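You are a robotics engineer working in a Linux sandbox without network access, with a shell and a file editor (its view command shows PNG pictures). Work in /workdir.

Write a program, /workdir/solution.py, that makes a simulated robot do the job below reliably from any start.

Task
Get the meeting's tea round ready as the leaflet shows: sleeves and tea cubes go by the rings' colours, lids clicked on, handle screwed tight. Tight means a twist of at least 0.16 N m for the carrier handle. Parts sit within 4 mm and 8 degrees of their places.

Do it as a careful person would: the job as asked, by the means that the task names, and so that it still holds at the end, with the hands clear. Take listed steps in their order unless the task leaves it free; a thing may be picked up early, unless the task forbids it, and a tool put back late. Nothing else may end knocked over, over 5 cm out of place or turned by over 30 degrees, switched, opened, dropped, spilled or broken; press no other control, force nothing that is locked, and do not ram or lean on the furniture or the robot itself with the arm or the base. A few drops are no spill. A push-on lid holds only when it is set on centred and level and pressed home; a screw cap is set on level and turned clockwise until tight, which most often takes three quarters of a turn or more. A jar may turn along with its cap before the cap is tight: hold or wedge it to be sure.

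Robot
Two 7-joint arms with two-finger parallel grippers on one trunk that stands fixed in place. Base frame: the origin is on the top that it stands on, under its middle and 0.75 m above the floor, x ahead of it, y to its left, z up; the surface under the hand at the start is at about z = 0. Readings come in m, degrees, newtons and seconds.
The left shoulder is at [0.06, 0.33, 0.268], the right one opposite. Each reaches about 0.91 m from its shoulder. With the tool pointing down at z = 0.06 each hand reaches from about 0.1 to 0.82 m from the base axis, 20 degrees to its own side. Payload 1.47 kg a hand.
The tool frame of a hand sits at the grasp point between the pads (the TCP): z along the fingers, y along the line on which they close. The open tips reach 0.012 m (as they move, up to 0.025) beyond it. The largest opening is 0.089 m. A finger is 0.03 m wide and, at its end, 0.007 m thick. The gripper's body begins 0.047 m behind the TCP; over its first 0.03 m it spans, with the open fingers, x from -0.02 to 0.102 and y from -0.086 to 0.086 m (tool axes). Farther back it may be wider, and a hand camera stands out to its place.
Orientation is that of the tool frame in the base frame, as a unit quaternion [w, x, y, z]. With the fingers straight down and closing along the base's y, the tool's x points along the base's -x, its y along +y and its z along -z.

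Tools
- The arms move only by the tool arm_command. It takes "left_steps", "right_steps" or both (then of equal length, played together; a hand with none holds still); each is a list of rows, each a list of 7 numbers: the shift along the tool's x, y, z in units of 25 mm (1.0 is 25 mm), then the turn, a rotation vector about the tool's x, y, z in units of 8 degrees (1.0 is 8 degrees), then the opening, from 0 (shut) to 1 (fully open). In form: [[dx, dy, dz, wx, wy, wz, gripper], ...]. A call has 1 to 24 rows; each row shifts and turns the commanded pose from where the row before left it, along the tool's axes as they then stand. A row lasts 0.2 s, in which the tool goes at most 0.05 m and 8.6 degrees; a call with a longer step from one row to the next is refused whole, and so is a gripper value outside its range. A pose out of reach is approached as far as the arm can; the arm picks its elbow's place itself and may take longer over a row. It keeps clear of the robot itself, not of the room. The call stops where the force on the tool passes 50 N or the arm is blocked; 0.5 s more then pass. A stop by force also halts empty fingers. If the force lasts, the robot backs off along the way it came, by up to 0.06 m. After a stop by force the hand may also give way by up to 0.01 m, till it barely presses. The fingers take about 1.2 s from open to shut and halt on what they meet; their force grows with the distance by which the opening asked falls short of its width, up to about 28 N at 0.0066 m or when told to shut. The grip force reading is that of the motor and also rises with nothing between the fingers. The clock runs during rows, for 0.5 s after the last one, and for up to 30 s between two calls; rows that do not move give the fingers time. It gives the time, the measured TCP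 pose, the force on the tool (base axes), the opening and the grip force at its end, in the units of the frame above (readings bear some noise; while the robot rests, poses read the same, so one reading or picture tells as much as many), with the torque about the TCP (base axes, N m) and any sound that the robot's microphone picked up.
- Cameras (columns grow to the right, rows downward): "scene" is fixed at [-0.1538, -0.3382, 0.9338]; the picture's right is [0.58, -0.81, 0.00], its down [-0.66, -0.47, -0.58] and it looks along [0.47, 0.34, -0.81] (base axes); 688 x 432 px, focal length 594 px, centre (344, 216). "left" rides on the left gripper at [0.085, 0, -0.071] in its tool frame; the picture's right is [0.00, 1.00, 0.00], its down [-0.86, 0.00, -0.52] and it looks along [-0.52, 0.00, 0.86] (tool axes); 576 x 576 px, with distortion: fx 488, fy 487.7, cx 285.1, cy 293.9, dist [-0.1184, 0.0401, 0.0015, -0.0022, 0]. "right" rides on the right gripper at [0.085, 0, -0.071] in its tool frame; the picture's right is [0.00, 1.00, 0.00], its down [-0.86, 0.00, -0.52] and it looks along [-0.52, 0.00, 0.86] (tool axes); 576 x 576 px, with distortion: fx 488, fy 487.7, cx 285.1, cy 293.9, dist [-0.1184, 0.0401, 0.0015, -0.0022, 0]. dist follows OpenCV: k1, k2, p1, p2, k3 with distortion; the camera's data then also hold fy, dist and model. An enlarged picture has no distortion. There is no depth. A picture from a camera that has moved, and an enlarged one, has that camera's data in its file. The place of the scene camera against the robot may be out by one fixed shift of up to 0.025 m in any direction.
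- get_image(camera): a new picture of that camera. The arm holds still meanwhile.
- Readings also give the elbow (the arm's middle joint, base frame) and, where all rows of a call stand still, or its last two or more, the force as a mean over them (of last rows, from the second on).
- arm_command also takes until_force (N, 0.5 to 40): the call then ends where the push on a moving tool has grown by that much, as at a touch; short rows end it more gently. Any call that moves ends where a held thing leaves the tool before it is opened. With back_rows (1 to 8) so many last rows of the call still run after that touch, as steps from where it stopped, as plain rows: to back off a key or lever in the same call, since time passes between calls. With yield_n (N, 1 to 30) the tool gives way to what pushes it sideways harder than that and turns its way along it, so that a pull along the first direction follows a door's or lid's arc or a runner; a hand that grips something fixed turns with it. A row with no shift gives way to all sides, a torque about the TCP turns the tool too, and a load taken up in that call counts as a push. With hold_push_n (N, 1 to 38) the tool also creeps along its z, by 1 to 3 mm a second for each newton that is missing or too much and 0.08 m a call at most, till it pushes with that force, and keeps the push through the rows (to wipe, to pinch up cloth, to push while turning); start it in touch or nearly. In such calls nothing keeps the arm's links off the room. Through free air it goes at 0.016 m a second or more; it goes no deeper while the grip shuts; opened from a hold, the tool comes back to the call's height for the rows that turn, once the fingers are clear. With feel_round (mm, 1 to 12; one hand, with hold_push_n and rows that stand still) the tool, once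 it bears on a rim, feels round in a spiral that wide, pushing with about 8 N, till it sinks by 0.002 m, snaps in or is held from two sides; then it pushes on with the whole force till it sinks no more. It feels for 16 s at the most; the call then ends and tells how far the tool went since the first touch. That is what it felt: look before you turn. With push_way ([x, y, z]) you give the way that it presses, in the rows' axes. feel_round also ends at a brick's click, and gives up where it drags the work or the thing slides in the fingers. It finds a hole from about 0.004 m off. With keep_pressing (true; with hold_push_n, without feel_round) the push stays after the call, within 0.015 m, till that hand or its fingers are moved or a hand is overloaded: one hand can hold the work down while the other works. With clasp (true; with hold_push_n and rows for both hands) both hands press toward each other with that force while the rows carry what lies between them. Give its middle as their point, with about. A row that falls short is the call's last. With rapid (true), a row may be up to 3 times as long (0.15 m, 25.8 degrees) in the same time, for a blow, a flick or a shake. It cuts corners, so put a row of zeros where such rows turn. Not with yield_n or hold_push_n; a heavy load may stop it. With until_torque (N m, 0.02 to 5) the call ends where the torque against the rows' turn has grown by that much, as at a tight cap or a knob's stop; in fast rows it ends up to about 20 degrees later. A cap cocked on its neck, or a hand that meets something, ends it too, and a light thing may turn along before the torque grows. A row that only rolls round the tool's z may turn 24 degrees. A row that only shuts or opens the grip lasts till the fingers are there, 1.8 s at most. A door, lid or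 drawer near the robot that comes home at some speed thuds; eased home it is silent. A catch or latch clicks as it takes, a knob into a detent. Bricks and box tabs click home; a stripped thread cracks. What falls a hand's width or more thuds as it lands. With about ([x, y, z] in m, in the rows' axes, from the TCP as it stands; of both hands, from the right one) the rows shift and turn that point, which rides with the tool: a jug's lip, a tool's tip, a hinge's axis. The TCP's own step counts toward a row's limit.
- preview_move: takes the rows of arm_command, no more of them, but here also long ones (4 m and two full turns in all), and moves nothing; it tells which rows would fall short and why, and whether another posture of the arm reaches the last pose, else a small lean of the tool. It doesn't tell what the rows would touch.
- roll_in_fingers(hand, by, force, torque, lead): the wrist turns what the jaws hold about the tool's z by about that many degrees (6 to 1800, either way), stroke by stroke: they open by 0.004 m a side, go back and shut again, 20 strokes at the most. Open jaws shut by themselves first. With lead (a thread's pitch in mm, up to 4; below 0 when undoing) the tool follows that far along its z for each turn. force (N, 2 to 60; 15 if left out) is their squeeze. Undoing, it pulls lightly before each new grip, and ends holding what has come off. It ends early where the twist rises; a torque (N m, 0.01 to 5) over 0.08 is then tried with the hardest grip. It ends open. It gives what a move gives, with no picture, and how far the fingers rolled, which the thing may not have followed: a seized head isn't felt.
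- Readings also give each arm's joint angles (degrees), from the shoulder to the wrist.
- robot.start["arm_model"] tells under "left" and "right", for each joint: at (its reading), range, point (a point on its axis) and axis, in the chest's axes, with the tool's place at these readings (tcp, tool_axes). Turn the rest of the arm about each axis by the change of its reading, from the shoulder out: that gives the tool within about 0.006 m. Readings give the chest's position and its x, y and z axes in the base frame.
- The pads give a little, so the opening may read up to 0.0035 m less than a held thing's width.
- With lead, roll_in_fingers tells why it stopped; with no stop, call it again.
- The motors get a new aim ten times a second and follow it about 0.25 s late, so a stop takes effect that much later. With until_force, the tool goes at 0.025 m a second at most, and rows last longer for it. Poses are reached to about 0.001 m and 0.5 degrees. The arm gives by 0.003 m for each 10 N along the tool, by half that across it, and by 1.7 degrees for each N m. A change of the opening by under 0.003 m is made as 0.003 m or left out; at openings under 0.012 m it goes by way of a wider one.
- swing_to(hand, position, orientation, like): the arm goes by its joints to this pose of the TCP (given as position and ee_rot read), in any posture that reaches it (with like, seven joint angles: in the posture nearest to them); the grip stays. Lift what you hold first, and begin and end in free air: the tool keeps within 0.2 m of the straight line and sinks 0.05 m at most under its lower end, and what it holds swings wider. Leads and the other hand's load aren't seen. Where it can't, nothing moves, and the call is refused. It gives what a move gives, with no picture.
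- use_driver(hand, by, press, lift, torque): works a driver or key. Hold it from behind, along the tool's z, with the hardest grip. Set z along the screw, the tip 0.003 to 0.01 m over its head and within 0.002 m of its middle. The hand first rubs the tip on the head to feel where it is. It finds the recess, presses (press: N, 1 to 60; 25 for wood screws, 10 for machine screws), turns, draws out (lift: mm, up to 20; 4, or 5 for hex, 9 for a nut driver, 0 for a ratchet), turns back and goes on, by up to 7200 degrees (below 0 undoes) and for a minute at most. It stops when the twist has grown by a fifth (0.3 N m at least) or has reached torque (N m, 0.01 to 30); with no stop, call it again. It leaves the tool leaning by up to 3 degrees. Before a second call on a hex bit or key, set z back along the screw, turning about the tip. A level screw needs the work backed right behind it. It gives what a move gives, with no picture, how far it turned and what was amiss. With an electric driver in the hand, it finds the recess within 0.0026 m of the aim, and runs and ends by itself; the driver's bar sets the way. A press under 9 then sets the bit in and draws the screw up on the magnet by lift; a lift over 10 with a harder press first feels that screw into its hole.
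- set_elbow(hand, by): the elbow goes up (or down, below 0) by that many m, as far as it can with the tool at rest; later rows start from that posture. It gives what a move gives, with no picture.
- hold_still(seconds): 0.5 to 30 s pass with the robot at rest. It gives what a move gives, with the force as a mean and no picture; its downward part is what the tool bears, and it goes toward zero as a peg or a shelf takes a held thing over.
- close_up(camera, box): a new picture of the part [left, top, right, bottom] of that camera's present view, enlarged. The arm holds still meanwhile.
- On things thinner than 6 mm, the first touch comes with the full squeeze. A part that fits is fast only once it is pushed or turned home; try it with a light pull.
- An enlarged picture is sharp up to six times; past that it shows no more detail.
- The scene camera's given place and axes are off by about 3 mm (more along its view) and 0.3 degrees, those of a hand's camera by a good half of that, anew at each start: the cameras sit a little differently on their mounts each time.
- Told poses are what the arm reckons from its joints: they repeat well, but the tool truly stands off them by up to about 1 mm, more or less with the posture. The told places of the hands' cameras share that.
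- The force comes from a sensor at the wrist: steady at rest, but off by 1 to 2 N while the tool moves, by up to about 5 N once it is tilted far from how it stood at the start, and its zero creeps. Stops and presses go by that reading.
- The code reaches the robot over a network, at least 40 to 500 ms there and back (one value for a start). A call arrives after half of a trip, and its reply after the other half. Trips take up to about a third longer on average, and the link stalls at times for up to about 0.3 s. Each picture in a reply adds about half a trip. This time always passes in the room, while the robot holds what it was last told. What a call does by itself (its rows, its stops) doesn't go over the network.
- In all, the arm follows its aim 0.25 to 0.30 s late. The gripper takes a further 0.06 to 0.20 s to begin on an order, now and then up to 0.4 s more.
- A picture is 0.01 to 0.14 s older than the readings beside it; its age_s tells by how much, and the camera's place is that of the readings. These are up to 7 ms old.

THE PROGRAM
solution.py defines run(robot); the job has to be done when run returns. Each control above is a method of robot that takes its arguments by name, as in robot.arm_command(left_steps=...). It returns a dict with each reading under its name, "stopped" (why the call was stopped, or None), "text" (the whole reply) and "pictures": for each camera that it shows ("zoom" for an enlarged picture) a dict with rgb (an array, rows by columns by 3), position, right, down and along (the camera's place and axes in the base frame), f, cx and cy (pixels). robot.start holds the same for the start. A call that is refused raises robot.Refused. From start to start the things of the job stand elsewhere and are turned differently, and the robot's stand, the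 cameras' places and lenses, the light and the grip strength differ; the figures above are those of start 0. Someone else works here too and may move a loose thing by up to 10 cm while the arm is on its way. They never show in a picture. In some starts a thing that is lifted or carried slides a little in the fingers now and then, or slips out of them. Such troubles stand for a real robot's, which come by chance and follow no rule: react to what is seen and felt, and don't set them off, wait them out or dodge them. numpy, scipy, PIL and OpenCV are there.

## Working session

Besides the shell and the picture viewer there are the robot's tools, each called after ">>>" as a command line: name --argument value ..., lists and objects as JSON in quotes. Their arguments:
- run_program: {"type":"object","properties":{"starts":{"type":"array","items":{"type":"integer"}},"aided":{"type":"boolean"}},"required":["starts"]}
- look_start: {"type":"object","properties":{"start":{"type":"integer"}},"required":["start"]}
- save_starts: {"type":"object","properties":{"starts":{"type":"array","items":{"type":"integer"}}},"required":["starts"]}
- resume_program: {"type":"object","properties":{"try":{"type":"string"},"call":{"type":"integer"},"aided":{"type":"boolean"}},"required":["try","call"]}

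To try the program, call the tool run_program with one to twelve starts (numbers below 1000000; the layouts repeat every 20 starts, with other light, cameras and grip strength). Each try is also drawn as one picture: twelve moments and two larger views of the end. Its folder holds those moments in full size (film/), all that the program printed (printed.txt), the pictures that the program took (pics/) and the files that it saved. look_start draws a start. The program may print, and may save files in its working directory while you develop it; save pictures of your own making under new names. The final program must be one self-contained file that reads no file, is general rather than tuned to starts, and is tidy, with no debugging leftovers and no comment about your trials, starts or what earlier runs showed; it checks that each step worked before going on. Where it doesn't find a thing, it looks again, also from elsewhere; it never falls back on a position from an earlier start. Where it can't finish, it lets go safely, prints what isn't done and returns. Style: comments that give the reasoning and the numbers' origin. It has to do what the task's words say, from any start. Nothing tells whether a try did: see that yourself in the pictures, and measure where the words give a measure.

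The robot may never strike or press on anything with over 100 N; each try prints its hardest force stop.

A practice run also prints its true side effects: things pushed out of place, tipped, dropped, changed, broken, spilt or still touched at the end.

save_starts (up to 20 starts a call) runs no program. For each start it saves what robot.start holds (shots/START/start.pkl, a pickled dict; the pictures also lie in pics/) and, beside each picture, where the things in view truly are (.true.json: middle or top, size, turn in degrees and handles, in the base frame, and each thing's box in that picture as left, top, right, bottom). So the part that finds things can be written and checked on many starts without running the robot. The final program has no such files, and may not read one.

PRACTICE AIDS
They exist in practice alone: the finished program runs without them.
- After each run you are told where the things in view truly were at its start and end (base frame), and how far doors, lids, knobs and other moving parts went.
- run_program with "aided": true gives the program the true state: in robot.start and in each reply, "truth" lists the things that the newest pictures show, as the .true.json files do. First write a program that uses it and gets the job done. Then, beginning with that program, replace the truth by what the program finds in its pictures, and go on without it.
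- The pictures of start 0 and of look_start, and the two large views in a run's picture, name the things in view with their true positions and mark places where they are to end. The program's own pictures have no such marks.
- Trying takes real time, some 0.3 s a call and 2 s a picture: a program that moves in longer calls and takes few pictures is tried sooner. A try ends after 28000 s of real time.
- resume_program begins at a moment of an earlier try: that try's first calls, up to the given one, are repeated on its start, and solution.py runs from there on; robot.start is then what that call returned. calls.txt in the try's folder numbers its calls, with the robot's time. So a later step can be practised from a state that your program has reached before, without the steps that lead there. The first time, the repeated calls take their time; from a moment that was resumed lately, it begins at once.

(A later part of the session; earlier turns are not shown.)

```bash
cd /workdir && wc -l src/*.py && cat dev/build.sh && cat dev/drop.py
```

```text
    98 src/a_geometry.py
   207 src/b_shapes.py
   222 src/c_view.py
   421 src/d_find.py
   205 src/e_hand.py
   267 src/f_bench.py
   205 src/g_plan.py
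   475 src/h_job.py
  2100 total
#!/bin/bash
# dev/build.sh [extra files...]  -> solution.py
cd /workdir; cat src/[a-z]_*.py "$@" > solution.py; python3 -c "import ast;ast.parse(open('/workdir/solution.py').read())"; wc -l solution.py

# ---- dev: forced drops (not part of the solution)
_D={'in':None,'done':[],'rng':None,'kinds':('red cube','green cube','card','handle'),'skip':()}
_cmd=Hand.command
def _command(h,poses,**o):
    k=_D['in']
    if k is None or not h.gripping: return _cmd(h,poses,**o)
    if len(poses)<=k: _D['in']-=len(poses); return _cmd(h,poses,**o)
    _D['in']=None
    poses=(poses+3*[poses[-1]])[:min(k+3,24)]
    rows=h.rows(poses)
    for r in rows[k:]: r[6]=min(1,(h.opening+.008)/FULL_OPENING)
    h.note(h.robot.arm_command(**{f'{h.side}_steps':rows}))
    P('DROP',_D['name'],'at',np.round(h.T[:3,3]*1000).astype(int).tolist()); h.gripping=False
    h.note(h.robot.hold_still(seconds=1)); raise Slipped
Hand.command=_command
_carry=Job.carry
def _carry2(j,t,plan,goal):
    if _D['rng'] is None: _D['rng']=np.random.default_rng(int(j.robot.start['left_position'][0]*1e5+j.bench.hands[0].mount[0,3]*1e7))
    h=plan.hand
    if t.name in _D['kinds'] and t not in _D['done'] and length(apply(inverse(j.bench.carrier),goal[:3,3])[:2])<.11:
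        _D['done'].append(t); _D['name']=t.name
        legs=j.bench.route(h,h.T,goal@plan.hold,h.opening,plan.load(t))
        n=sum(len(h.way(a,b)) for a,b in zip([h.T]+legs,legs))
        _D['in']=max(1,int(n*_D['rng'].uniform(.25,.8)))
    try: return _carry(j,t,plan,goal)
    finally: _D['in']=None
Job.carry=_carry2
_step=Job.step
def _step2(j,things):
    _S['job']=j
    if things[0].kind in _D['skip']: return
    try: _step(j,things)
    except Unfinished as e: P('GAVE UP',e)
Job.step=_step2
_find=Bench.find
def _find2(b,t):
    _os.makedirs('states',exist_ok=True)
    with open(f"states/f{_S['call']}.pkl",'wb') as f: _Pk(f).dump(_S['job'])
    P('find',t.name,f"state f{_S['call']}")
    return _find(b,t)
Bench.find=_find2
```

```bash
cd /workdir && cat src/h_job.py
```

```text
# -------------------------------------------------------------------------------------- the job

RIM = CARRIER_TOP + 38 * MM     # of a cup in its well
# What can't be stood up at one go is first put down in a handier way: with this lean, this high
# (mm) over the mat, and with its top toward one of these headings. A lid that is upside down is
# stood on its edge and laid over, or else first moved to where there is room for that.
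LAID = {"handle": [(89, 0, range(120, 241, 20))], "card": [(90, 0, (-20, 0, 20))],
        "lid": [(80, 0, range(0, 360, 20)), (180, 0, range(0, 360, 20))]}
TRIES = 6       # at each thing; a search of the whole table counts for half of them
SNUG = 0.07     # N m: more than the free thread takes, and too little to turn the carrier
TIGHT = 0.24    # N m: half as much again as asked for, as the wrist's sensor is off by up to 0.04


def turns_alike(kind):
    """The turns about its own axis that leave a thing as the leaflet shows it."""
    return {"cube": (0, 90, 180, 270), "card": (0, 180), "lid": (0,)}.get(kind, range(0, 360, 15))


class Job:
    def __init__(self, robot):
        self.robot, self.bench = robot, Bench(robot)
        self.rings = None       # the wells' colours
        self.plan = None        # by which the thing in hand was taken

    def run(self):
        self.rings = self.rings or self.bench.survey()
        while any(thing.place is None for thing in self.bench.things):
            self.step()

    def step(self):
        """One try at one thing of the leaflet's first step that is still open."""
        bench = self.bench
        kind = next(kind for kind in SEATS if any(t.kind == kind and t.place is None for t in bench.things))
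        thing = min((t for t in bench.things if t.kind == kind and t.place is None), key=self.rank)
        if thing.failures >= TRIES:
            raise Unfinished(f"the {thing.name} {'was not found' if thing.missed else 'would not go into its place'}")
        # A thing whose place isn't known might be run into, so it is sought at once.
        for other in bench.things:
            if other.lost and (other is thing or not other.missed):
                other.missed = not bench.find(other)
        if thing.lost:
            thing.failures += TRIES // 2
        elif not self.attempt(thing):
            thing.failures += 1

    def rank(self, thing):
        """First comes what has fallen, as it may lie on the others. Then the hand that is at work
        clears its side, beginning with the far wells, so that nothing is carried over a full one."""
        urgency = thing.failures - 2 * thing.fallen + TRIES * (thing.failures >= TRIES)
        if thing.lost:
            return urgency, 2, 0
        across = all(hand.sign * (thing.middle - self.bench.carrier[:3, 3])[1] < 0 for hand in self.bench.working)
        return urgency, across, -self.place_for(thing)[0, 3]

    def attempt(self, thing):
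        """One try at putting the thing into its place, which ends with the hand empty."""
        try:
            try:
                return self.bring(thing, self.place_for(thing))
            except (Blocked, self.robot.Refused):
                self.put_back()
            except Astray:
                self.put_back()
                self.bench.find_carrier(self.bench.hands)
        except Slipped:
            held, self.bench.held = self.bench.held, None
            held.lose(self.plan.hand.T @ inverse(self.plan.hold))
        return False

    def put_back(self):
        """Set what is held down where it was taken from, or, if the way there is barred, where it is."""
        for hand in self.bench.hands:
            hand.rest_a_moment()
        thing, plan = self.bench.held, self.plan
        if thing is not None:
            with contextlib.suppress(Blocked):
                self.bench.travel(plan.hand, shifted(thing.tries[-1], 15 * MM * Z), plan.load(thing))
            thing.T = plan.hand.T @ inverse(plan.hold)
            plan.hand.feel(shifted(plan.hand.T, -lowest(thing.shape, thing.T) * Z), 2.5)
            thing.T = plan.hand.T @ inverse(plan.hold)
            self.let_go(plan.hand, plan.opening)

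    def place_for(self, thing):
        """Sleeves and cubes go by their colour; a cup or a lid takes the nearest free well."""
        if thing.colour in RING_COLOURS:
            return places(thing.kind)[self.rings.index(thing.colour)]
        free = [T for T in places(thing.kind) if not self.placed_at(T[:3, 3], thing.kind)]
        return min(free, key=lambda T: length((self.bench.carrier @ T)[:3, 3] - thing.middle))

    def placed_at(self, spot, *kinds):
        """The things of these kinds that have been put into the well at this spot of the carrier."""
        return [t for t in self.bench.things
                if t.kind in kinds and t.place is not None and length((t.place[:3, 3] - spot)[:2]) < 15 * MM]

    def bring(self, thing, place):
        """One try at putting the thing into its place; whether it is seen to sit there."""
        bench = self.bench
        receivers = self.placed_at(place[:3, 3], "sleeve", "cup", "cube")

        def plan():
            # A cube is let go with its middle 7 mm under the rim.
            raised = shifted(bench.carrier @ place, 36 * MM * Z * (thing.kind == "cube"))
            goals = [raised @ pose(R=turn(Z, a)) for a in turns_alike(thing.kind)]
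            # What can't go straight to its place is first stood up on the mat.
            chosen = (choose(bench, thing, goals, STEEPEST[thing.kind], receivers)
                      or choose(bench, thing, self.free_spots(thing), 60))
            for laid in LAID.get(thing.kind, []) if tilt(thing.T) > 15 else []:
                chosen = chosen or choose(bench, thing, self.free_spots(thing, *laid), 180)
            return chosen

        # A cube may have fallen into a cup, or a cup right into its place.
        for cup in self.placed_at(apply(inverse(bench.carrier), thing.middle), "cup") if thing.kind == "cube" else []:
            return self.adopt(thing, cup, place)
        if thing.kind == "cup" and misplaced(thing, bench.carrier @ place) < 0.4:
            thing.place = place
            return True
        for _ in range(3):
            chosen = self.take(thing, plan)
            if chosen is None:
                return False
            if length(apply(inverse(bench.carrier), chosen.goal[:3, 3])[:2]) < 0.11:
                return self.put(thing, chosen, place, receivers)
            if not self.set_down(thing, chosen):
                return False
        return False

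    def adopt(self, cube, cup, place):
        """A cube that has fallen into a cup is out of the open fingers' reach. In its own it is
        set square. Another cup changes wells with its own, as the cups are all alike."""
        bench = self.bench
        own, = self.placed_at(place[:3, 3], "cup")
        if cup is own:
            hand, = bench.working
            if self.square_up(hand, cube, bench.carrier @ place) and misplaced(cube, bench.carrier @ place) < 0.8:
                cube.place = place
        elif not self.placed_at(cup.place[:3, 3], "cube"):
            well, own.place = own.place, None
            chosen = self.take(own, lambda: choose(bench, own, self.free_spots(own), STEEPEST["cup"]))
            if chosen is not None and self.set_down(own, chosen):
                cup.place = None
                cube.lose(bench.carrier @ place)
                self.bring(cup, well)
        return cube.place is not None

    def free_spots(self, thing, lean=0, height=0, headings=range(0, 360, 20)):
        """Poses on the mat with room all round, of a thing that leans as LAID tells. The arm needs
        more room to take it up again if it lies, which the outer spots give."""
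        cloud = self.bench.cloud(thing)[:, :2]
        spots = apply(self.bench.home, [p for p in MAT_SPOTS if lean < 90 or (p[0] > -0.1 and abs(p[1]) > 0.2)])
        spots = [p for p in sorted(spots, key=lambda p: length(p - thing.middle))
                 if np.linalg.norm(cloud - p[:2], axis=1).min() > 0.03 + thing.shape.size / 2][:6]
        turns = [turn(Z, a) @ turn(Y, lean) for a in headings]
        poses = [pose(p - R @ thing.shape.middle, R) for p in spots for R in turns]
        return [shifted(T, (MAT_TOP + height * MM - lowest(thing.shape, T)) * Z) for T in poses]

    # Taking

    def hover(self, thing, plan):
        """Plan, and bring the open hand over the thing."""
        chosen = plan()
        if chosen is None:
            self.draw_out(thing)
        else:
            chosen.hand.asked = chosen.opening
            self.bench.travel(chosen.hand, thing.T @ chosen.hold @ pose(-HOVER * Z))
        return chosen

    def draw_out(self, thing):
        """Drag a thing that the open fingers can't get round into the open."""
        chosen = choose_drag(self.bench, thing)
        if chosen is None:
            thing.lost = thing.fallen       # it may have been made out wrongly, so it is sought anew
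            return
        hand, touch, shift = chosen
        hand.asked, planned = 0, thing.middle
        self.bench.travel(hand, touch @ pose(-HOVER * Z))
        if self.bench.inspect(hand.look(), thing, nearby(thing)) and length(thing.middle - planned) < 6 * MM:
            hand.drag(shifted(touch, thing.middle - planned), pose(shift))
            thing.lose(shifted(thing.T, shift))

    def take(self, thing, plan):
        """Look at the thing from close by, go down round it, look again and grip. Gives the plan
        that was followed, or None with the hand empty and clear."""
        bench = self.bench
        chosen = self.hover(thing, plan)
        if chosen is None:
            return None
        view, planned = chosen.hand.look(), thing.T
        bench.review(view, thing)
        if not bench.inspect(view, thing, nearby(thing)):
            return None
        unmarked = thing.kind == "lid" and tilt(thing.T) < 45 and not self.find_mark(chosen.hand, thing, view)
        if unmarked and thing.failures < TRIES // 2:
            thing.tries.append(chosen.hand.T)       # the next try comes from another side
            return None
        change = inverse(planned) @ thing.T
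        if length(change[:3, 3]) > 3 * MM or np.degrees(length(rotvec(change[:3, :3]))) > 3:
            chosen = self.hover(thing, plan)
            if chosen is None:
                return None

        hand = chosen.hand
        thing.tries.append(thing.T @ chosen.hold)
        if self.go_round(thing, chosen):
            hand.set_opening(chosen.grip.squeeze, gripping=True)
            # The opening may read 3.5 mm under a held thing's width, and a wall's bend adds to it.
            if max(chosen.grip.width - 5 * MM, hand.asked + 1.5 * MM) < hand.opening < chosen.grip.width + 5 * MM:
                chosen.hold = centred(thing, inverse(hand.T) @ thing.T, chosen)
                bench.held, self.plan = thing, chosen
                return chosen
        self.let_go(hand, chosen.opening)
        if not thing.lost:
            bench.inspect(hand.look(), thing, nearby(thing))    # it may have been moved meanwhile
        return None

    def go_round(self, thing, plan):
        """Bring the open fingers round the thing; whether a picture then shows it between them."""
        hand = plan.hand
        for _ in range(2):
            grasp, planned = thing.T @ plan.hold, thing.T
            hand.feel(grasp, 3, pace=0.04)
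            arrived = length((hand.T - grasp)[:3, 3]) <= 4 * MM
            if not (arrived and self.bench.inspect(hand.look(), thing, [thing.T], 3 * MM)):
                return False
            # Fingers that are only a little off can be set right where they are.
            off = length(apply(thing.T - planned, plan.grip.height * Z))
            if not 4 * MM < off < 8 * MM:
                break
        return off <= 4 * MM

    def find_mark(self, hand, lid, view):
        """Turn the lid's pose to its sip mark; whether that was made out. It takes a close fit to
        tell the mark from a highlight, and a look from a little aside moves the highlights."""
        over, others = hand.T, self.bench.occluders(lid)
        for aside in (None, 35 * Y, -35 * Y, -35 * X):
            if aside is not None:
                self.bench.travel(hand, over @ pose(aside * MM))
                view = hand.look()
                lid.T = polished([view], lid, *best_pose([view], lid, [lid.T], others), others)[1]
            marked = turned_to_mark(view, lid.T) if support([view], LID, lid.T, others)[0] > SURE else None
            if marked is not None:
                lid.T = marked
                break
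        if aside is not None:
            self.bench.travel(hand, over)
        return marked is not None

    def let_go(self, hand, opening, back=HOVER):
        hand.set_opening(opening)
        self.bench.held = None
        hand.move(hand.T @ pose(-back * Z))

    # Carrying

    def carry(self, thing, plan, goal):
        """Carry the thing to the pose `goal` and look at how it sits in the fingers now. Gives that picture."""
        hand = plan.hand
        self.bench.travel(hand, goal @ plan.hold, plan.load(thing))
        return self.look_at_load(thing, plan)

    def look_at_load(self, thing, plan):
        hand = plan.hand
        view = hand.look()
        expected = hand.T @ inverse(plan.hold)
        # Between flat pads a thing can slide, and swing about the closing line; a round one can
        # also rock a little.
        rock = 0.2 if thing.kind in ("cube", "card") else 3
        give = (5, 1.5 if plan.grip.wall else 0.5, 5, rock, 12, 3 if plan.grip.wall else 0.2)
        pivot = apply(hand.T, (tip_reach(hand.opening) - 5 * MM) * Z)
        fits = []
        for swing, slide in itertools.product((0, -12, 12), (0, 3, 6, 10)):
            start = shifted(turned(expected, turn(hand.T[:3, 1], swing), pivot), -slide * MM * Z)
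            T = fit([view], thing.shape, start, give, 4 * MM, colour=thing.tint, axes=hand.T[:3, :3])
            fits.append((support([view], thing.shape, T, colour=thing.tint)[0] - 0.04 * (len(fits) > 0), T))
            if fits[-1][0] > 0.93:
                break
        score, thing.T = max(fits, key=lambda f: f[0])
        if score < GONE:
            thing.T = expected
        marked = turned_to_mark(view, thing.T) if plan.grip is GRIPS["lid"] else None
        if marked is not None and angle_between(marked[:3, 0], thing.T[:3, 0]) < 40:
            thing.T = marked
        plan.hold = inverse(thing.T) @ hand.T
        return view

    def set_down(self, thing, plan):
        """Set the thing down on the mat, to be taken anew; whether it stays as it was left."""
        hand = plan.hand
        self.carry(thing, plan, shifted(plan.goal, 15 * MM * Z))
        T = turned(thing.T, turn_onto(thing.T[:3, 2], plan.goal[:3, 2]), thing.middle)
        T = shifted(T, (lowest(thing.shape, plan.goal) - lowest(thing.shape, T)) * Z)
        hand.settle(shifted(T, 10 * MM * Z) @ plan.hold)
        hand.feel(shifted(T, -3 * MM * Z) @ plan.hold, 2.5)
        thing.T = hand.T @ inverse(plan.hold)
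        if thing.kind == "lid" and 45 < tilt(thing.T) < 135:
            self.lay_over(hand, thing)
        self.let_go(hand, plan.opening)
        lean = tilt(thing.T)
        return self.bench.inspect(hand.look(), thing, nearby(thing)) and abs(tilt(thing.T) - lean) < 15

    def lay_over(self, hand, lid):
        """A lid that is let go on its edge falls onto its top. So that edge is pressed to the mat
        while the hand draws back in an arc, which turns the lid between the pads by 40 degrees."""
        edge = min(apply(lid.T, LID.skin), key=lambda point: point[2])
        arc = [turned(lid.T, turn(np.cross(lid.T[:3, 2], Z), angle), edge) for angle in range(0, 41, 2)]
        hand.command([shifted(hand.T, (T - lid.T)[:3, 3] - 1.5 * MM * Z) for T in arc], until_force=20)
        lid.T = levelled(lid.T, edge)

    # Putting

    def aim(self, thing, place, view, receivers):
        """Where the thing is to end, from a picture that shows both it and the carrier."""
        bench = self.bench
        if not bench.follow_carrier(view, thing):
            raise Astray
        goal = bench.carrier @ place
        for cup in receivers:
            if cup.kind == "cup":
                others = bench.occluders(cup) + [(thing.shape, thing.T)]
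                cup.T = fit([view], CUP, cup.T, (0.7, 0.7, 0.3, 0.3, 0.3, 1), 2 * MM, others)
                goal[:2, 3] = apply(cup.T, CUP.height * Z)[:2]
        # Of the turns that count as the same, the one nearest to how the thing is held.
        now = heading(levelled(thing.T, thing.middle)[:3, 0]) - heading(goal[:3, 0])
        exact = {"cube": 90, "card": 180, "lid": 360}.get(thing.kind)
        return goal @ pose(R=turn(Z, now - wrap(now, exact) if exact else now))

    def put(self, thing, plan, place, receivers):
        bench, hand = self.bench, plan.hand
        clear = (SEATS[thing.kind][1] + 10) * MM * Z
        view = self.carry(thing, plan, shifted(pose((bench.carrier @ place)[:3, 3], plan.goal[:3, :3]), clear))
        for tries_left in (2, 1, 0):
            goal = self.aim(thing, place, view, receivers)
            hand.settle(shifted(goal, clear) @ plan.hold)
            entered = self.enter(thing, plan, goal, feel=not tries_left)
            if entered or not tries_left:
                break
            hand.move(shifted(goal, clear) @ plan.hold)
            view = self.look_at_load(thing, plan)
        fast = {"lid": self.click_on, "handle": self.screw_on}.get(thing.kind, lambda hand: True)
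        fitted = entered and fast(hand)
        left_at, thing.T = hand.T @ inverse(plan.hold), goal
        self.let_go(hand, plan.grip.width + (3 if thing.kind == "cube" else 12) * MM, 80 * MM)
        if thing.kind == "cube":
            seen = self.square_up(hand, thing, bench.carrier @ place)
        else:
            view = hand.look()
            bench.follow_carrier(view, thing)
            seen = bench.inspect(view, thing, [goal, left_at], 3 * MM, [lowest(thing.shape, goal)])
        # What has clicked or been screwed tight is held in its place, and is not taken off again.
        if fitted and (thing.kind in ("lid", "handle") or seen and misplaced(thing, bench.carrier @ place) < 0.8):
            thing.lost = False
            thing.place = place
        return thing.place is not None

    def enter(self, thing, plan, goal, feel):
        """Lower the thing into its place; whether it went in. Feeling round for the way in comes
        last, as it may drag a cup or the carrier along."""
        hand = plan.hand
        if thing.kind == "cube":
            return self.lower_cube(plan, goal)
        if thing.kind == "cup":
            hand.feel(shifted(goal, 12 * MM * Z) @ plan.hold, 2, pace=0.04)
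        # Soft things are hardly pushed past their goal.
        hand.feel(shifted(goal, (-1 if plan.grip.wall else -2) * MM * Z) @ plan.hold, 2.5)

        def went_in():
            return (hand.T @ inverse(plan.hold) - goal)[2, 3] < SEATS[thing.kind][2] * MM

        if not went_in() and not plan.grip.wall:
            hand.press(5)
            # The slot leaves the card only 0.4 mm a side.
            if not went_in() and (feel or thing.kind == "card"):
                hand.press(8, feel_round=3)
        if thing.kind == "lid" and went_in() and not feel:
            # Once it is clicked on, a lid that has slid round in the fingers can't be set right.
            self.look_at_load(thing, plan)
            return angle_between(thing.T[:3, 0], goal[:3, 0]) < 5
        return went_in()

    def lower_cube(self, plan, goal):
        """The fingers' backing strips don't fit into a cup, so the tips go in by 5 mm only."""
        T = goal @ plan.hold
        dip = 5 * MM if angle_between(T[:3, 2], -Z) < 6 else 2 * MM
        tips = apply(T, corners(gripper_boxes(plan.grip.width)[:2]))[:, 2].min()
        plan.hand.feel(shifted(T, (RIM - dip - tips) * Z), 2, pace=0.003)
        return True

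    def square_up(self, hand, cube, goal):
        """A cube hops by a few millimetres as it lands. Shut fingers do fit into the cup: pressed
        on the cube's top they drag it to its goal. Gives whether the cube is in the cup."""
        hand.asked = 0
        for tries_left in (3, 2, 1, 0):
            R = pointing(heading(hand.T[:3, 0]))
            # The camera looks nearly straight into the cup from here.
            hand.move(pose(goal[:3, 3] + 0.11 * Z - 0.045 * R[:, 0], R))
            starts = [turned(cube.T, turn(Z, a), cube.middle) for a in (0, -22, 22, 45)]
            if not self.bench.inspect(hand.look(), cube, starts, floors=[lowest(CUBE, goal)]):
                return False
            if misplaced(cube, goal) < 0.45 or not tries_left:
                return True
            offset = (goal[:3, 3] - cube.middle) * (1, 1, 0)
            twist = turn(Z, wrap(heading(goal[:3, 0]) - heading(cube.T[:3, 0]), 90))
            touch = pose(goal[:3, 3] - 0.7 * offset + (CUBE.high[2] + tip_reach(0)) * Z, R)
            hand.drag(touch, shifted(turned(np.eye(4), twist, cube.middle), offset))
            cube.T = goal

    def click_on(self, hand):
        """Lids click at 10 to 26 N."""
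        hand.heard = ""
        for force in (12, 18, 25, 32, 38):
            if "snap" not in hand.heard:
                hand.press(force)
        return "snap" in hand.heard

    def screw_on(self, hand):
        """Run the handle down and tighten it. It bears after nearly three turns, so the carrier is
        held for the last half turn. One that binds within two turns is cocked, and is undone again."""
        rolled = 0
        for _ in range(3):
            rolled += hand.screw(300, SNUG)
            if hand.stop:
                break
        if rolled < 720:
            hand.screw(-rolled - 180)
            return False
        helper, = set(self.bench.hands) - {hand}
        self.hold_carrier(helper)
        for _ in range(8):
            hand.screw(120, TIGHT)
            if "torque" in hand.stop:
                break
        helper.move(helper.T @ pose(-0.12 * Z))
        self.bench.use(hand)
        return "torque" in hand.stop

    def hold_carrier(self, hand):
        """The loose carrier would turn along with the handle, so shut fingers bear on its face
        between two cups. They lean well out, clear of the camera that swings round the handle."""
        self.bench.working.add(hand)
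        tips = pose((0, hand.sign * 0.08, 0), turn(X, -hand.sign * 35) @ pointing(0))
        touch = self.bench.carrier @ tips @ pose(-tip_reach(0) * Z)
        hand.asked = 0
        if hand.move(touch @ pose(-0.12 * Z)) and hand.move(touch @ pose(-15 * MM * Z)):
            hand.feel(touch, 2.5)
            hand.press(10, keep_pressing=True, push_way=(-hand.T[2, :3]).tolist())


def centred(thing, in_tool, plan):
    """The tool's pose in the thing's frame once the pads have closed on it and centred it."""
    met = apply(in_tool, plan.grip.height * Z)
    if thing.kind in ("cube", "card"):
        face = max((side * axis for axis in in_tool[:3, :3].T for side in (-1, 1)), key=lambda axis: axis[1])
        in_tool = turned(in_tool, turn_onto(face, Y), met)
    return inverse(shifted(in_tool, (apply(inverse(plan.hold), plan.grip.height * Z) - met) * Y))


def misplaced(thing, goal):
    """How far the thing is from its goal, as a share of the 4 mm and 8 degrees allowed."""
    off = inverse(goal) @ thing.T
    twist = wrap(heading(off[:3, 0]), 90) if thing.kind in ("cube", "card") else 0
    return max(length(apply(off, thing.shape.middle) - thing.shape.middle) / (4 * MM), np.hypot(tilt(off), twist) / 8)


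def run(robot):
    job = Job(robot)
    try:
        job.run()
    except (Unfinished, robot.Refused) as reason:
        print(f"Stopped: {reason}.")
        with contextlib.suppress(Slipped, robot.Refused):
            job.put_back()
    with contextlib.suppress(robot.Refused):
        job.bench.use(None)
    left = [thing.name for thing in job.bench.things if thing.place is None]
    print(f"Not in place: {', '.join(left)}." if left else "The tea round is ready.")
```

```bash
cd /workdir && cat src/a_geometry.py src/b_shapes.py
```

```text
"""Get the tea round ready as the leaflet shows.

The leaflet's steps: the sleeves go into the wells of their colour, a cup into each sleeve, a tea
cube of the ring's colour into each cup, a lid onto each cup, the room card into the slot, and the
handle onto the stud.

Everything is found with the hand cameras, by fitting the known outline of a part to the edges in
a picture. Lengths are in metres and angles in degrees; a pose is a 4 x 4 matrix in the base frame.
The sizes of the parts and of the gripper were measured in enlarged pictures.
"""
import contextlib
import copy
import itertools

import cv2
import numpy as np
from scipy.optimize import least_squares
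from scipy.spatial import KDTree
from scipy.spatial.transform import Rotation

MM = 0.001
X, Y, Z = np.eye(3)


# ------------------------------------------------------------------------------------ geometry

def unit(v):
    v = np.asarray(v, float)
    return v / np.maximum(np.linalg.norm(v, axis=-1, keepdims=True), 1e-12)


def length(v):
    return float(np.linalg.norm(v))


def wrap(angle, period=360.0):
    return (angle + period / 2) % period - period / 2


def heading(v):
    return float(np.degrees(np.arctan2(v[1], v[0])))


def angle_between(a, b):
    return float(np.degrees(np.arccos(np.clip(unit(a) @ unit(b), -1, 1))))


def from_rotvec(radians):
    return cv2.Rodrigues(np.asarray(radians, float))[0]


def rotvec(R):
    return Rotation.from_matrix(R).as_rotvec()


def turn(axis, degrees):
    return from_rotvec(unit(axis) * np.radians(degrees))


def turn_onto(a, b):
    """The shortest turn that takes direction a to direction b."""
    axis = np.cross(a, b)
    if length(axis) < 1e-9:
        axis = np.cross(a, X if abs(a[0]) < 0.9 else Y)
    return turn(axis, angle_between(a, b))


def pose(p=(0, 0, 0), R=np.eye(3)):
    T = np.eye(4)
    T[:3, :3], T[:3, 3] = R, p
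    return T


def inverse(T):
    return pose(-T[:3, :3].T @ T[:3, 3], T[:3, :3].T)


def apply(T, points):
    return np.asarray(points, float) @ T[:3, :3].T + T[:3, 3]


def shifted(T, by):
    return pose(T[:3, 3] + by, T[:3, :3])


def turned(T, R, about):
    """The pose T after the turn R (base axes) about the point `about`."""
    return pose(about + R @ (T[:3, 3] - about), R @ T[:3, :3])


def tilt(T):
    return angle_between(T[:3, 2], Z)


def levelled(T, about):
    return turned(T, turn_onto(T[:3, 2], Z), about)


# -------------------------------------------------------------------------------------- shapes
# A shape tells, in its own frame, which edges an eye sees on it (points with their tangents) and
# which points it hides from that eye. `skin` is a cloud of points on it, for clearance checks.

def circle(radius, height, count):
    a = (np.arange(count) + 0.5) * 2 * np.pi / count
    out = np.stack([np.cos(a), np.sin(a), 0 * a], 1)
    return radius * out + height * Z, np.cross(Z, out)


class Round:
    """A turned shape about z. The outline is a list of (radius, height) in mm.

    creases: the corners of the outline that show as edges. walls: the pieces of the outline whose
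    flanks show as edges. bead: (radius, height, thickness / 2) of a rolled rim.
    """

    def __init__(self, outline, creases, walls, bead=None):
        self.outline = np.array(outline, float) * MM
        self.creases, self.walls = creases, walls
        self.bead = None if bead is None else np.array(bead) * MM
        self.radius, self.height = self.outline.max(0)
        self.middle, self.size = Z * self.height / 2, np.hypot(2 * self.radius, self.height)
        rings = [a + (b - a) * s for a, b in zip(self.outline, self.outline[1:])
                 for s in np.arange(0, 1, 1 / np.ceil(length(b - a) / (8 * MM)))]
        self.skin = np.vstack([circle(r, h, 1 + int(r / (1.2 * MM)))[0] for r, h in rings])

    def edges(self, eye):
        parts = [circle(*self.outline[i], 64) for i in self.creases]
        for i in self.walls:
            (r0, h0), (r1, h1) = self.outline[i:i + 2]
            # A cone's flank lies where its surface normal is square to the line of sight.
            cosine = (r0 + (r1 - r0) / (h1 - h0) * (eye[2] - h0)) / max(length(eye[:2]), 1e-9)
            if abs(cosine) < 1:
                for side in (-1, 1):
                    out = turn(Z, heading(eye) + side * np.degrees(np.arccos(cosine))) @ X
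                    a, b = r0 * out + h0 * Z, r1 * out + h1 * Z
                    s = np.linspace(0.1, 0.9, 3 + int(abs(h1 - h0) / (2.5 * MM)))[:, None]
                    parts.append((a + s * (b - a), np.tile(unit(b - a), (len(s), 1))))
        points, tangents = (np.vstack(p) for p in zip(*parts))
        seen = ~self.hides(points, eye)
        parts = [(points[seen], tangents[seen])]
        if self.bead is not None:
            core, along = circle(*self.bead[:2], 64)
            across = unit(np.cross(along, eye - core)) * self.bead[2]
            seen = ~self.hides(core + 4 * MM * unit(eye - core), eye)
            parts += [((core + side * across)[seen], along[seen]) for side in (-1, 1)]
        return tuple(np.vstack(p) for p in zip(*parts))

    def hides(self, points, eye):
        way = unit(eye - points)
        start = points + 1.5 * MM * way
        hidden = np.zeros(len(points), bool)
        with np.errstate(all="ignore"):
            for (r0, h0), (r1, h1) in zip(self.outline, self.outline[1:]):
                if h0 == h1:
                    t = (h0 - start[:, 2]) / way[:, 2]
                    r = np.hypot(*(start[:, :2] + t[:, None] * way[:, :2]).T)
                    hidden |= (t > 0) & (r > min(r0, r1)) & (r < max(r0, r1))
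                    continue
                slope = (r1 - r0) / (h1 - h0)
                r = r0 + slope * (start[:, 2] - h0)
                a = (way[:, :2] ** 2).sum(1) - (slope * way[:, 2]) ** 2
                b = (start[:, :2] * way[:, :2]).sum(1) - r * slope * way[:, 2]
                root = np.sqrt(b * b - a * ((start[:, :2] ** 2).sum(1) - r * r))
                for t in ((-b - root) / a, (-b + root) / a):
                    h = start[:, 2] + t * way[:, 2]
                    hidden |= (t > 0) & (h > min(h0, h1)) & (h < max(h0, h1))
        return hidden


def stroke(middle, along, half, out, eye):
    """Points on a straight edge, running so that the eye sees the side `out` on the same hand of all."""
    along = along * np.sign(np.cross(along, middle - eye) @ out)
    s = np.linspace(-0.8, 0.8, 12 if half > 5 * MM else 4)[:, None]
    return middle + s * half * along, np.tile(along, (len(s), 1))


class Block:
    """A box between the corners low and high, its edges rounded by `bevel` (mm). What shows of it
    is its outline, as far as that lies over the height `hidden` (mm)."""

    def __init__(self, low, high, bevel=0.0, hidden=-np.inf):
        self.low, self.high, self.bevel, self.hidden = np.array(low) * MM, np.array(high) * MM, bevel * MM, hidden * MM
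        self.middle, self.size = (self.low + self.high) / 2, length(self.high - self.low)
        steps = [np.linspace(a, b, 2 + int((b - a) / (8 * MM))) for a, b in zip(self.low, self.high)]
        grid = np.array(list(itertools.product(*steps)))
        self.skin = grid[(np.isclose(grid, self.low) | np.isclose(grid, self.high)).any(1)]

    def edges(self, eye):
        half, axes = (self.high - self.low) / 2, np.eye(3)
        parts = [np.zeros((2, 0, 3))]       # an eye inside the box sees no outline
        for k, si, sj in itertools.product(range(3), (-1, 1), (-1, 1)):
            i, j = (k + 1) % 3, (k + 2) % 3
            if (si * (eye - self.middle)[i] > half[i]) != (sj * (eye - self.middle)[j] > half[j]):
                core = si * (half[i] - self.bevel) * axes[i] + sj * (half[j] - self.bevel) * axes[j]
                out = unit(np.cross(axes[k], eye - self.middle - core))
                out *= np.sign(out @ core)
                parts.append(stroke(self.middle + core + self.bevel * out, axes[k], half[k], out, eye))
        points, tangents = (np.vstack(p) for p in zip(*parts))
        return points[points[:, 2] > self.hidden], tangents[points[:, 2] > self.hidden]

    def hides(self, points, eye):
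        return crosses(np.array([[self.low, self.high]]), points, eye)


class Labelled:
    """A tea cube with the white label of each face that shows, as (normal, lengthwise, crosswise)."""

    HALF = 10.6 * MM, 4 * MM

    def __init__(self, labels):
        self.labels = labels

    def edges(self, eye):
        parts = [CUBE.edges(eye)]
        for (normal, *axes), k, side in itertools.product(self.labels, (0, 1), (-1, 1)):
            middle = normal * CUBE.high + side * self.HALF[k] * axes[k]
            parts.append(stroke(middle, axes[1 - k], self.HALF[1 - k], -side * axes[k], eye))
        return tuple(np.vstack(p) for p in zip(*parts))


class Carrier:
    """The carrier. Its origin is the foot of the stud, and the card's slot lies toward -x."""

    WELLS = [np.array([x, y, 0]) * 48 * MM for x in (-1, 1) for y in (-1, 1)]
    RING = 30.2 * MM, 36.55 * MM
    BODY = Block((-108, -96, -28), (96, 96, 0))
    SOCKET = Block((-106, -32, 0), (-94, 32, 12))
    SLOT = np.array([-100, 0, 12]) * MM
    STUD = Block((-4, -4, 0), (4, 4, 16.5))
    middle, size = np.zeros(3), BODY.size
    skin = np.vstack([BODY.skin[BODY.skin[:, 2] > -20 * MM], SOCKET.skin, STUD.skin])

    def edges(self, eye):
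        rings = [circle(r, 0, 48) for r in self.RING]
        points = np.vstack([well + p for well in self.WELLS for p, _ in rings])
        tangents = np.vstack([t for _ in self.WELLS for _, t in rings])
        seen = ~self.SOCKET.hides(points, eye) & ~self.STUD.hides(points, eye)
        return points[seen], tangents[seen]

    def hides(self, points, eye):
        return self.BODY.hides(points + 1.5 * MM * unit(eye - points), eye)

    def buries(self, points):
        """Whether any of the points lies well inside it."""
        inside = points[((points > self.BODY.low + 4 * MM) & (points < self.BODY.high - 4 * MM)).all(1)]
        return bool((np.linalg.norm((inside[:, None] - self.WELLS)[..., :2], axis=2).min(1) > self.RING[0]).any())


SLEEVE = Round([(26.6, 0), (30, 28), (27.9, 28), (24.5, 0), (26.6, 0)], creases=[0, 1, 2, 3], walls=[0])
CUP = Round([(0, 0), (22.1, 0), (29.1, 57), (31, 58.5), (29.9, 60), (28.5, 58), (21.5, 3), (0, 3)],
            creases=[1], walls=[1], bead=(29.9, 58.85, 1.1))
LID = Round([(0, 13), (23, 13), (25.4, 5), (31, 5), (31, 0), (32.5, 0), (32.5, 5.6), (31.2, 7), (26.9, 7), (24.5, 17),
             (21.9, 17), (21.2, 14.3), (0, 14.3)], creases=[2, 5, 6, 9, 10, 11], walls=[8])
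HANDLE = Round([(0, 0), (14, 0), (14, 16), (9, 16), (9, 92), (16, 100), (16, 122), (12, 127), (0, 127)],
               creases=[1, 2, 4, 7], walls=[1, 3, 4, 5, 6])
CUBE = Block((-12, -12, -12), (12, 12, 12), bevel=1)
CARD = Block((-2, -28, 0), (2, 28, 46))
STANDING_CARD = Block((-2, -28, 0), (2, 28, 46), hidden=13)     # its foot is in the holder or the slot
HOLDER = Block((-6.5, -32, 0), (6.5, 32, 10))
CARRIER = Carrier()

MAT_TOP, CARRIER_TOP = 8 * MM, 36 * MM


def tip_reach(opening):
    """How far the finger tips stand beyond the TCP: they swing on links 55 mm long, from 25 mm
    when nearly shut to 12 mm when open."""
    return float(np.sqrt(0.055 ** 2 - (opening / 2 - 0.009) ** 2) - 0.030)


def gripper_boxes(opening):
    """The gripper as boxes in the tool frame: an array of their low and high corners.

    The first ten are the fingers: pad, backing strip, knuckle and the two links that flare out,
    for either side. Then come the body, the wrist and the camera.
    """
    w, tip = opening / 2 / MM, tip_reach(opening) / MM
    finger = [(15.5, w, w + 7, tip - 38, tip), (8, w + 7, w + 13, tip - 39, tip - 7),
              (14, w + 2, w + 19, tip - 52, tip - 38), (8, w + 15, w + 30, tip - 66, tip - 46),
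              (8, w + 25, min(w + 50, 86), -85, tip - 56)]
    boxes = [[(-x, min(s * y0, s * y1), z0), (x, max(s * y0, s * y1), z1)]
             for x, y0, y1, z0, z1 in finger for s in (-1, 1)]
    boxes += [[(-33, -51, -68), (33, 51, -47)], [(-52, -55, -260), (52, 55, -68)], [(25, -20, -120), (106, 20, -52)]]
    return np.array(boxes) * MM


def corners(boxes):
    return np.array([corner for low, high in boxes for corner in itertools.product(*zip(low, high))])


def gap(boxes, points):
    """The least distance from the boxes to the points, up to 30 mm; below zero if one is inside."""
    points = points[((points > boxes.min((0, 1)) - 30 * MM) & (points < boxes.max((0, 1)) + 30 * MM)).all(1)]
    over = np.maximum(boxes[:, :1] - points, points - boxes[:, 1:])
    return (np.linalg.norm(np.maximum(over, 0), axis=2) + np.minimum(over.max(2), 0)).min(initial=30 * MM)


def crosses(boxes, points, eye):
    """Which lines of sight from the eye to the points pass through one of the boxes."""
    with np.errstate(all="ignore"):
        t = (boxes[:, :, None] - points) / (eye - points)
    enter, leave = t.min(1).max(2), t.max(1).min(2)
    return ((enter < leave) & (leave > 0) & (enter < 1)).any(0)
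```

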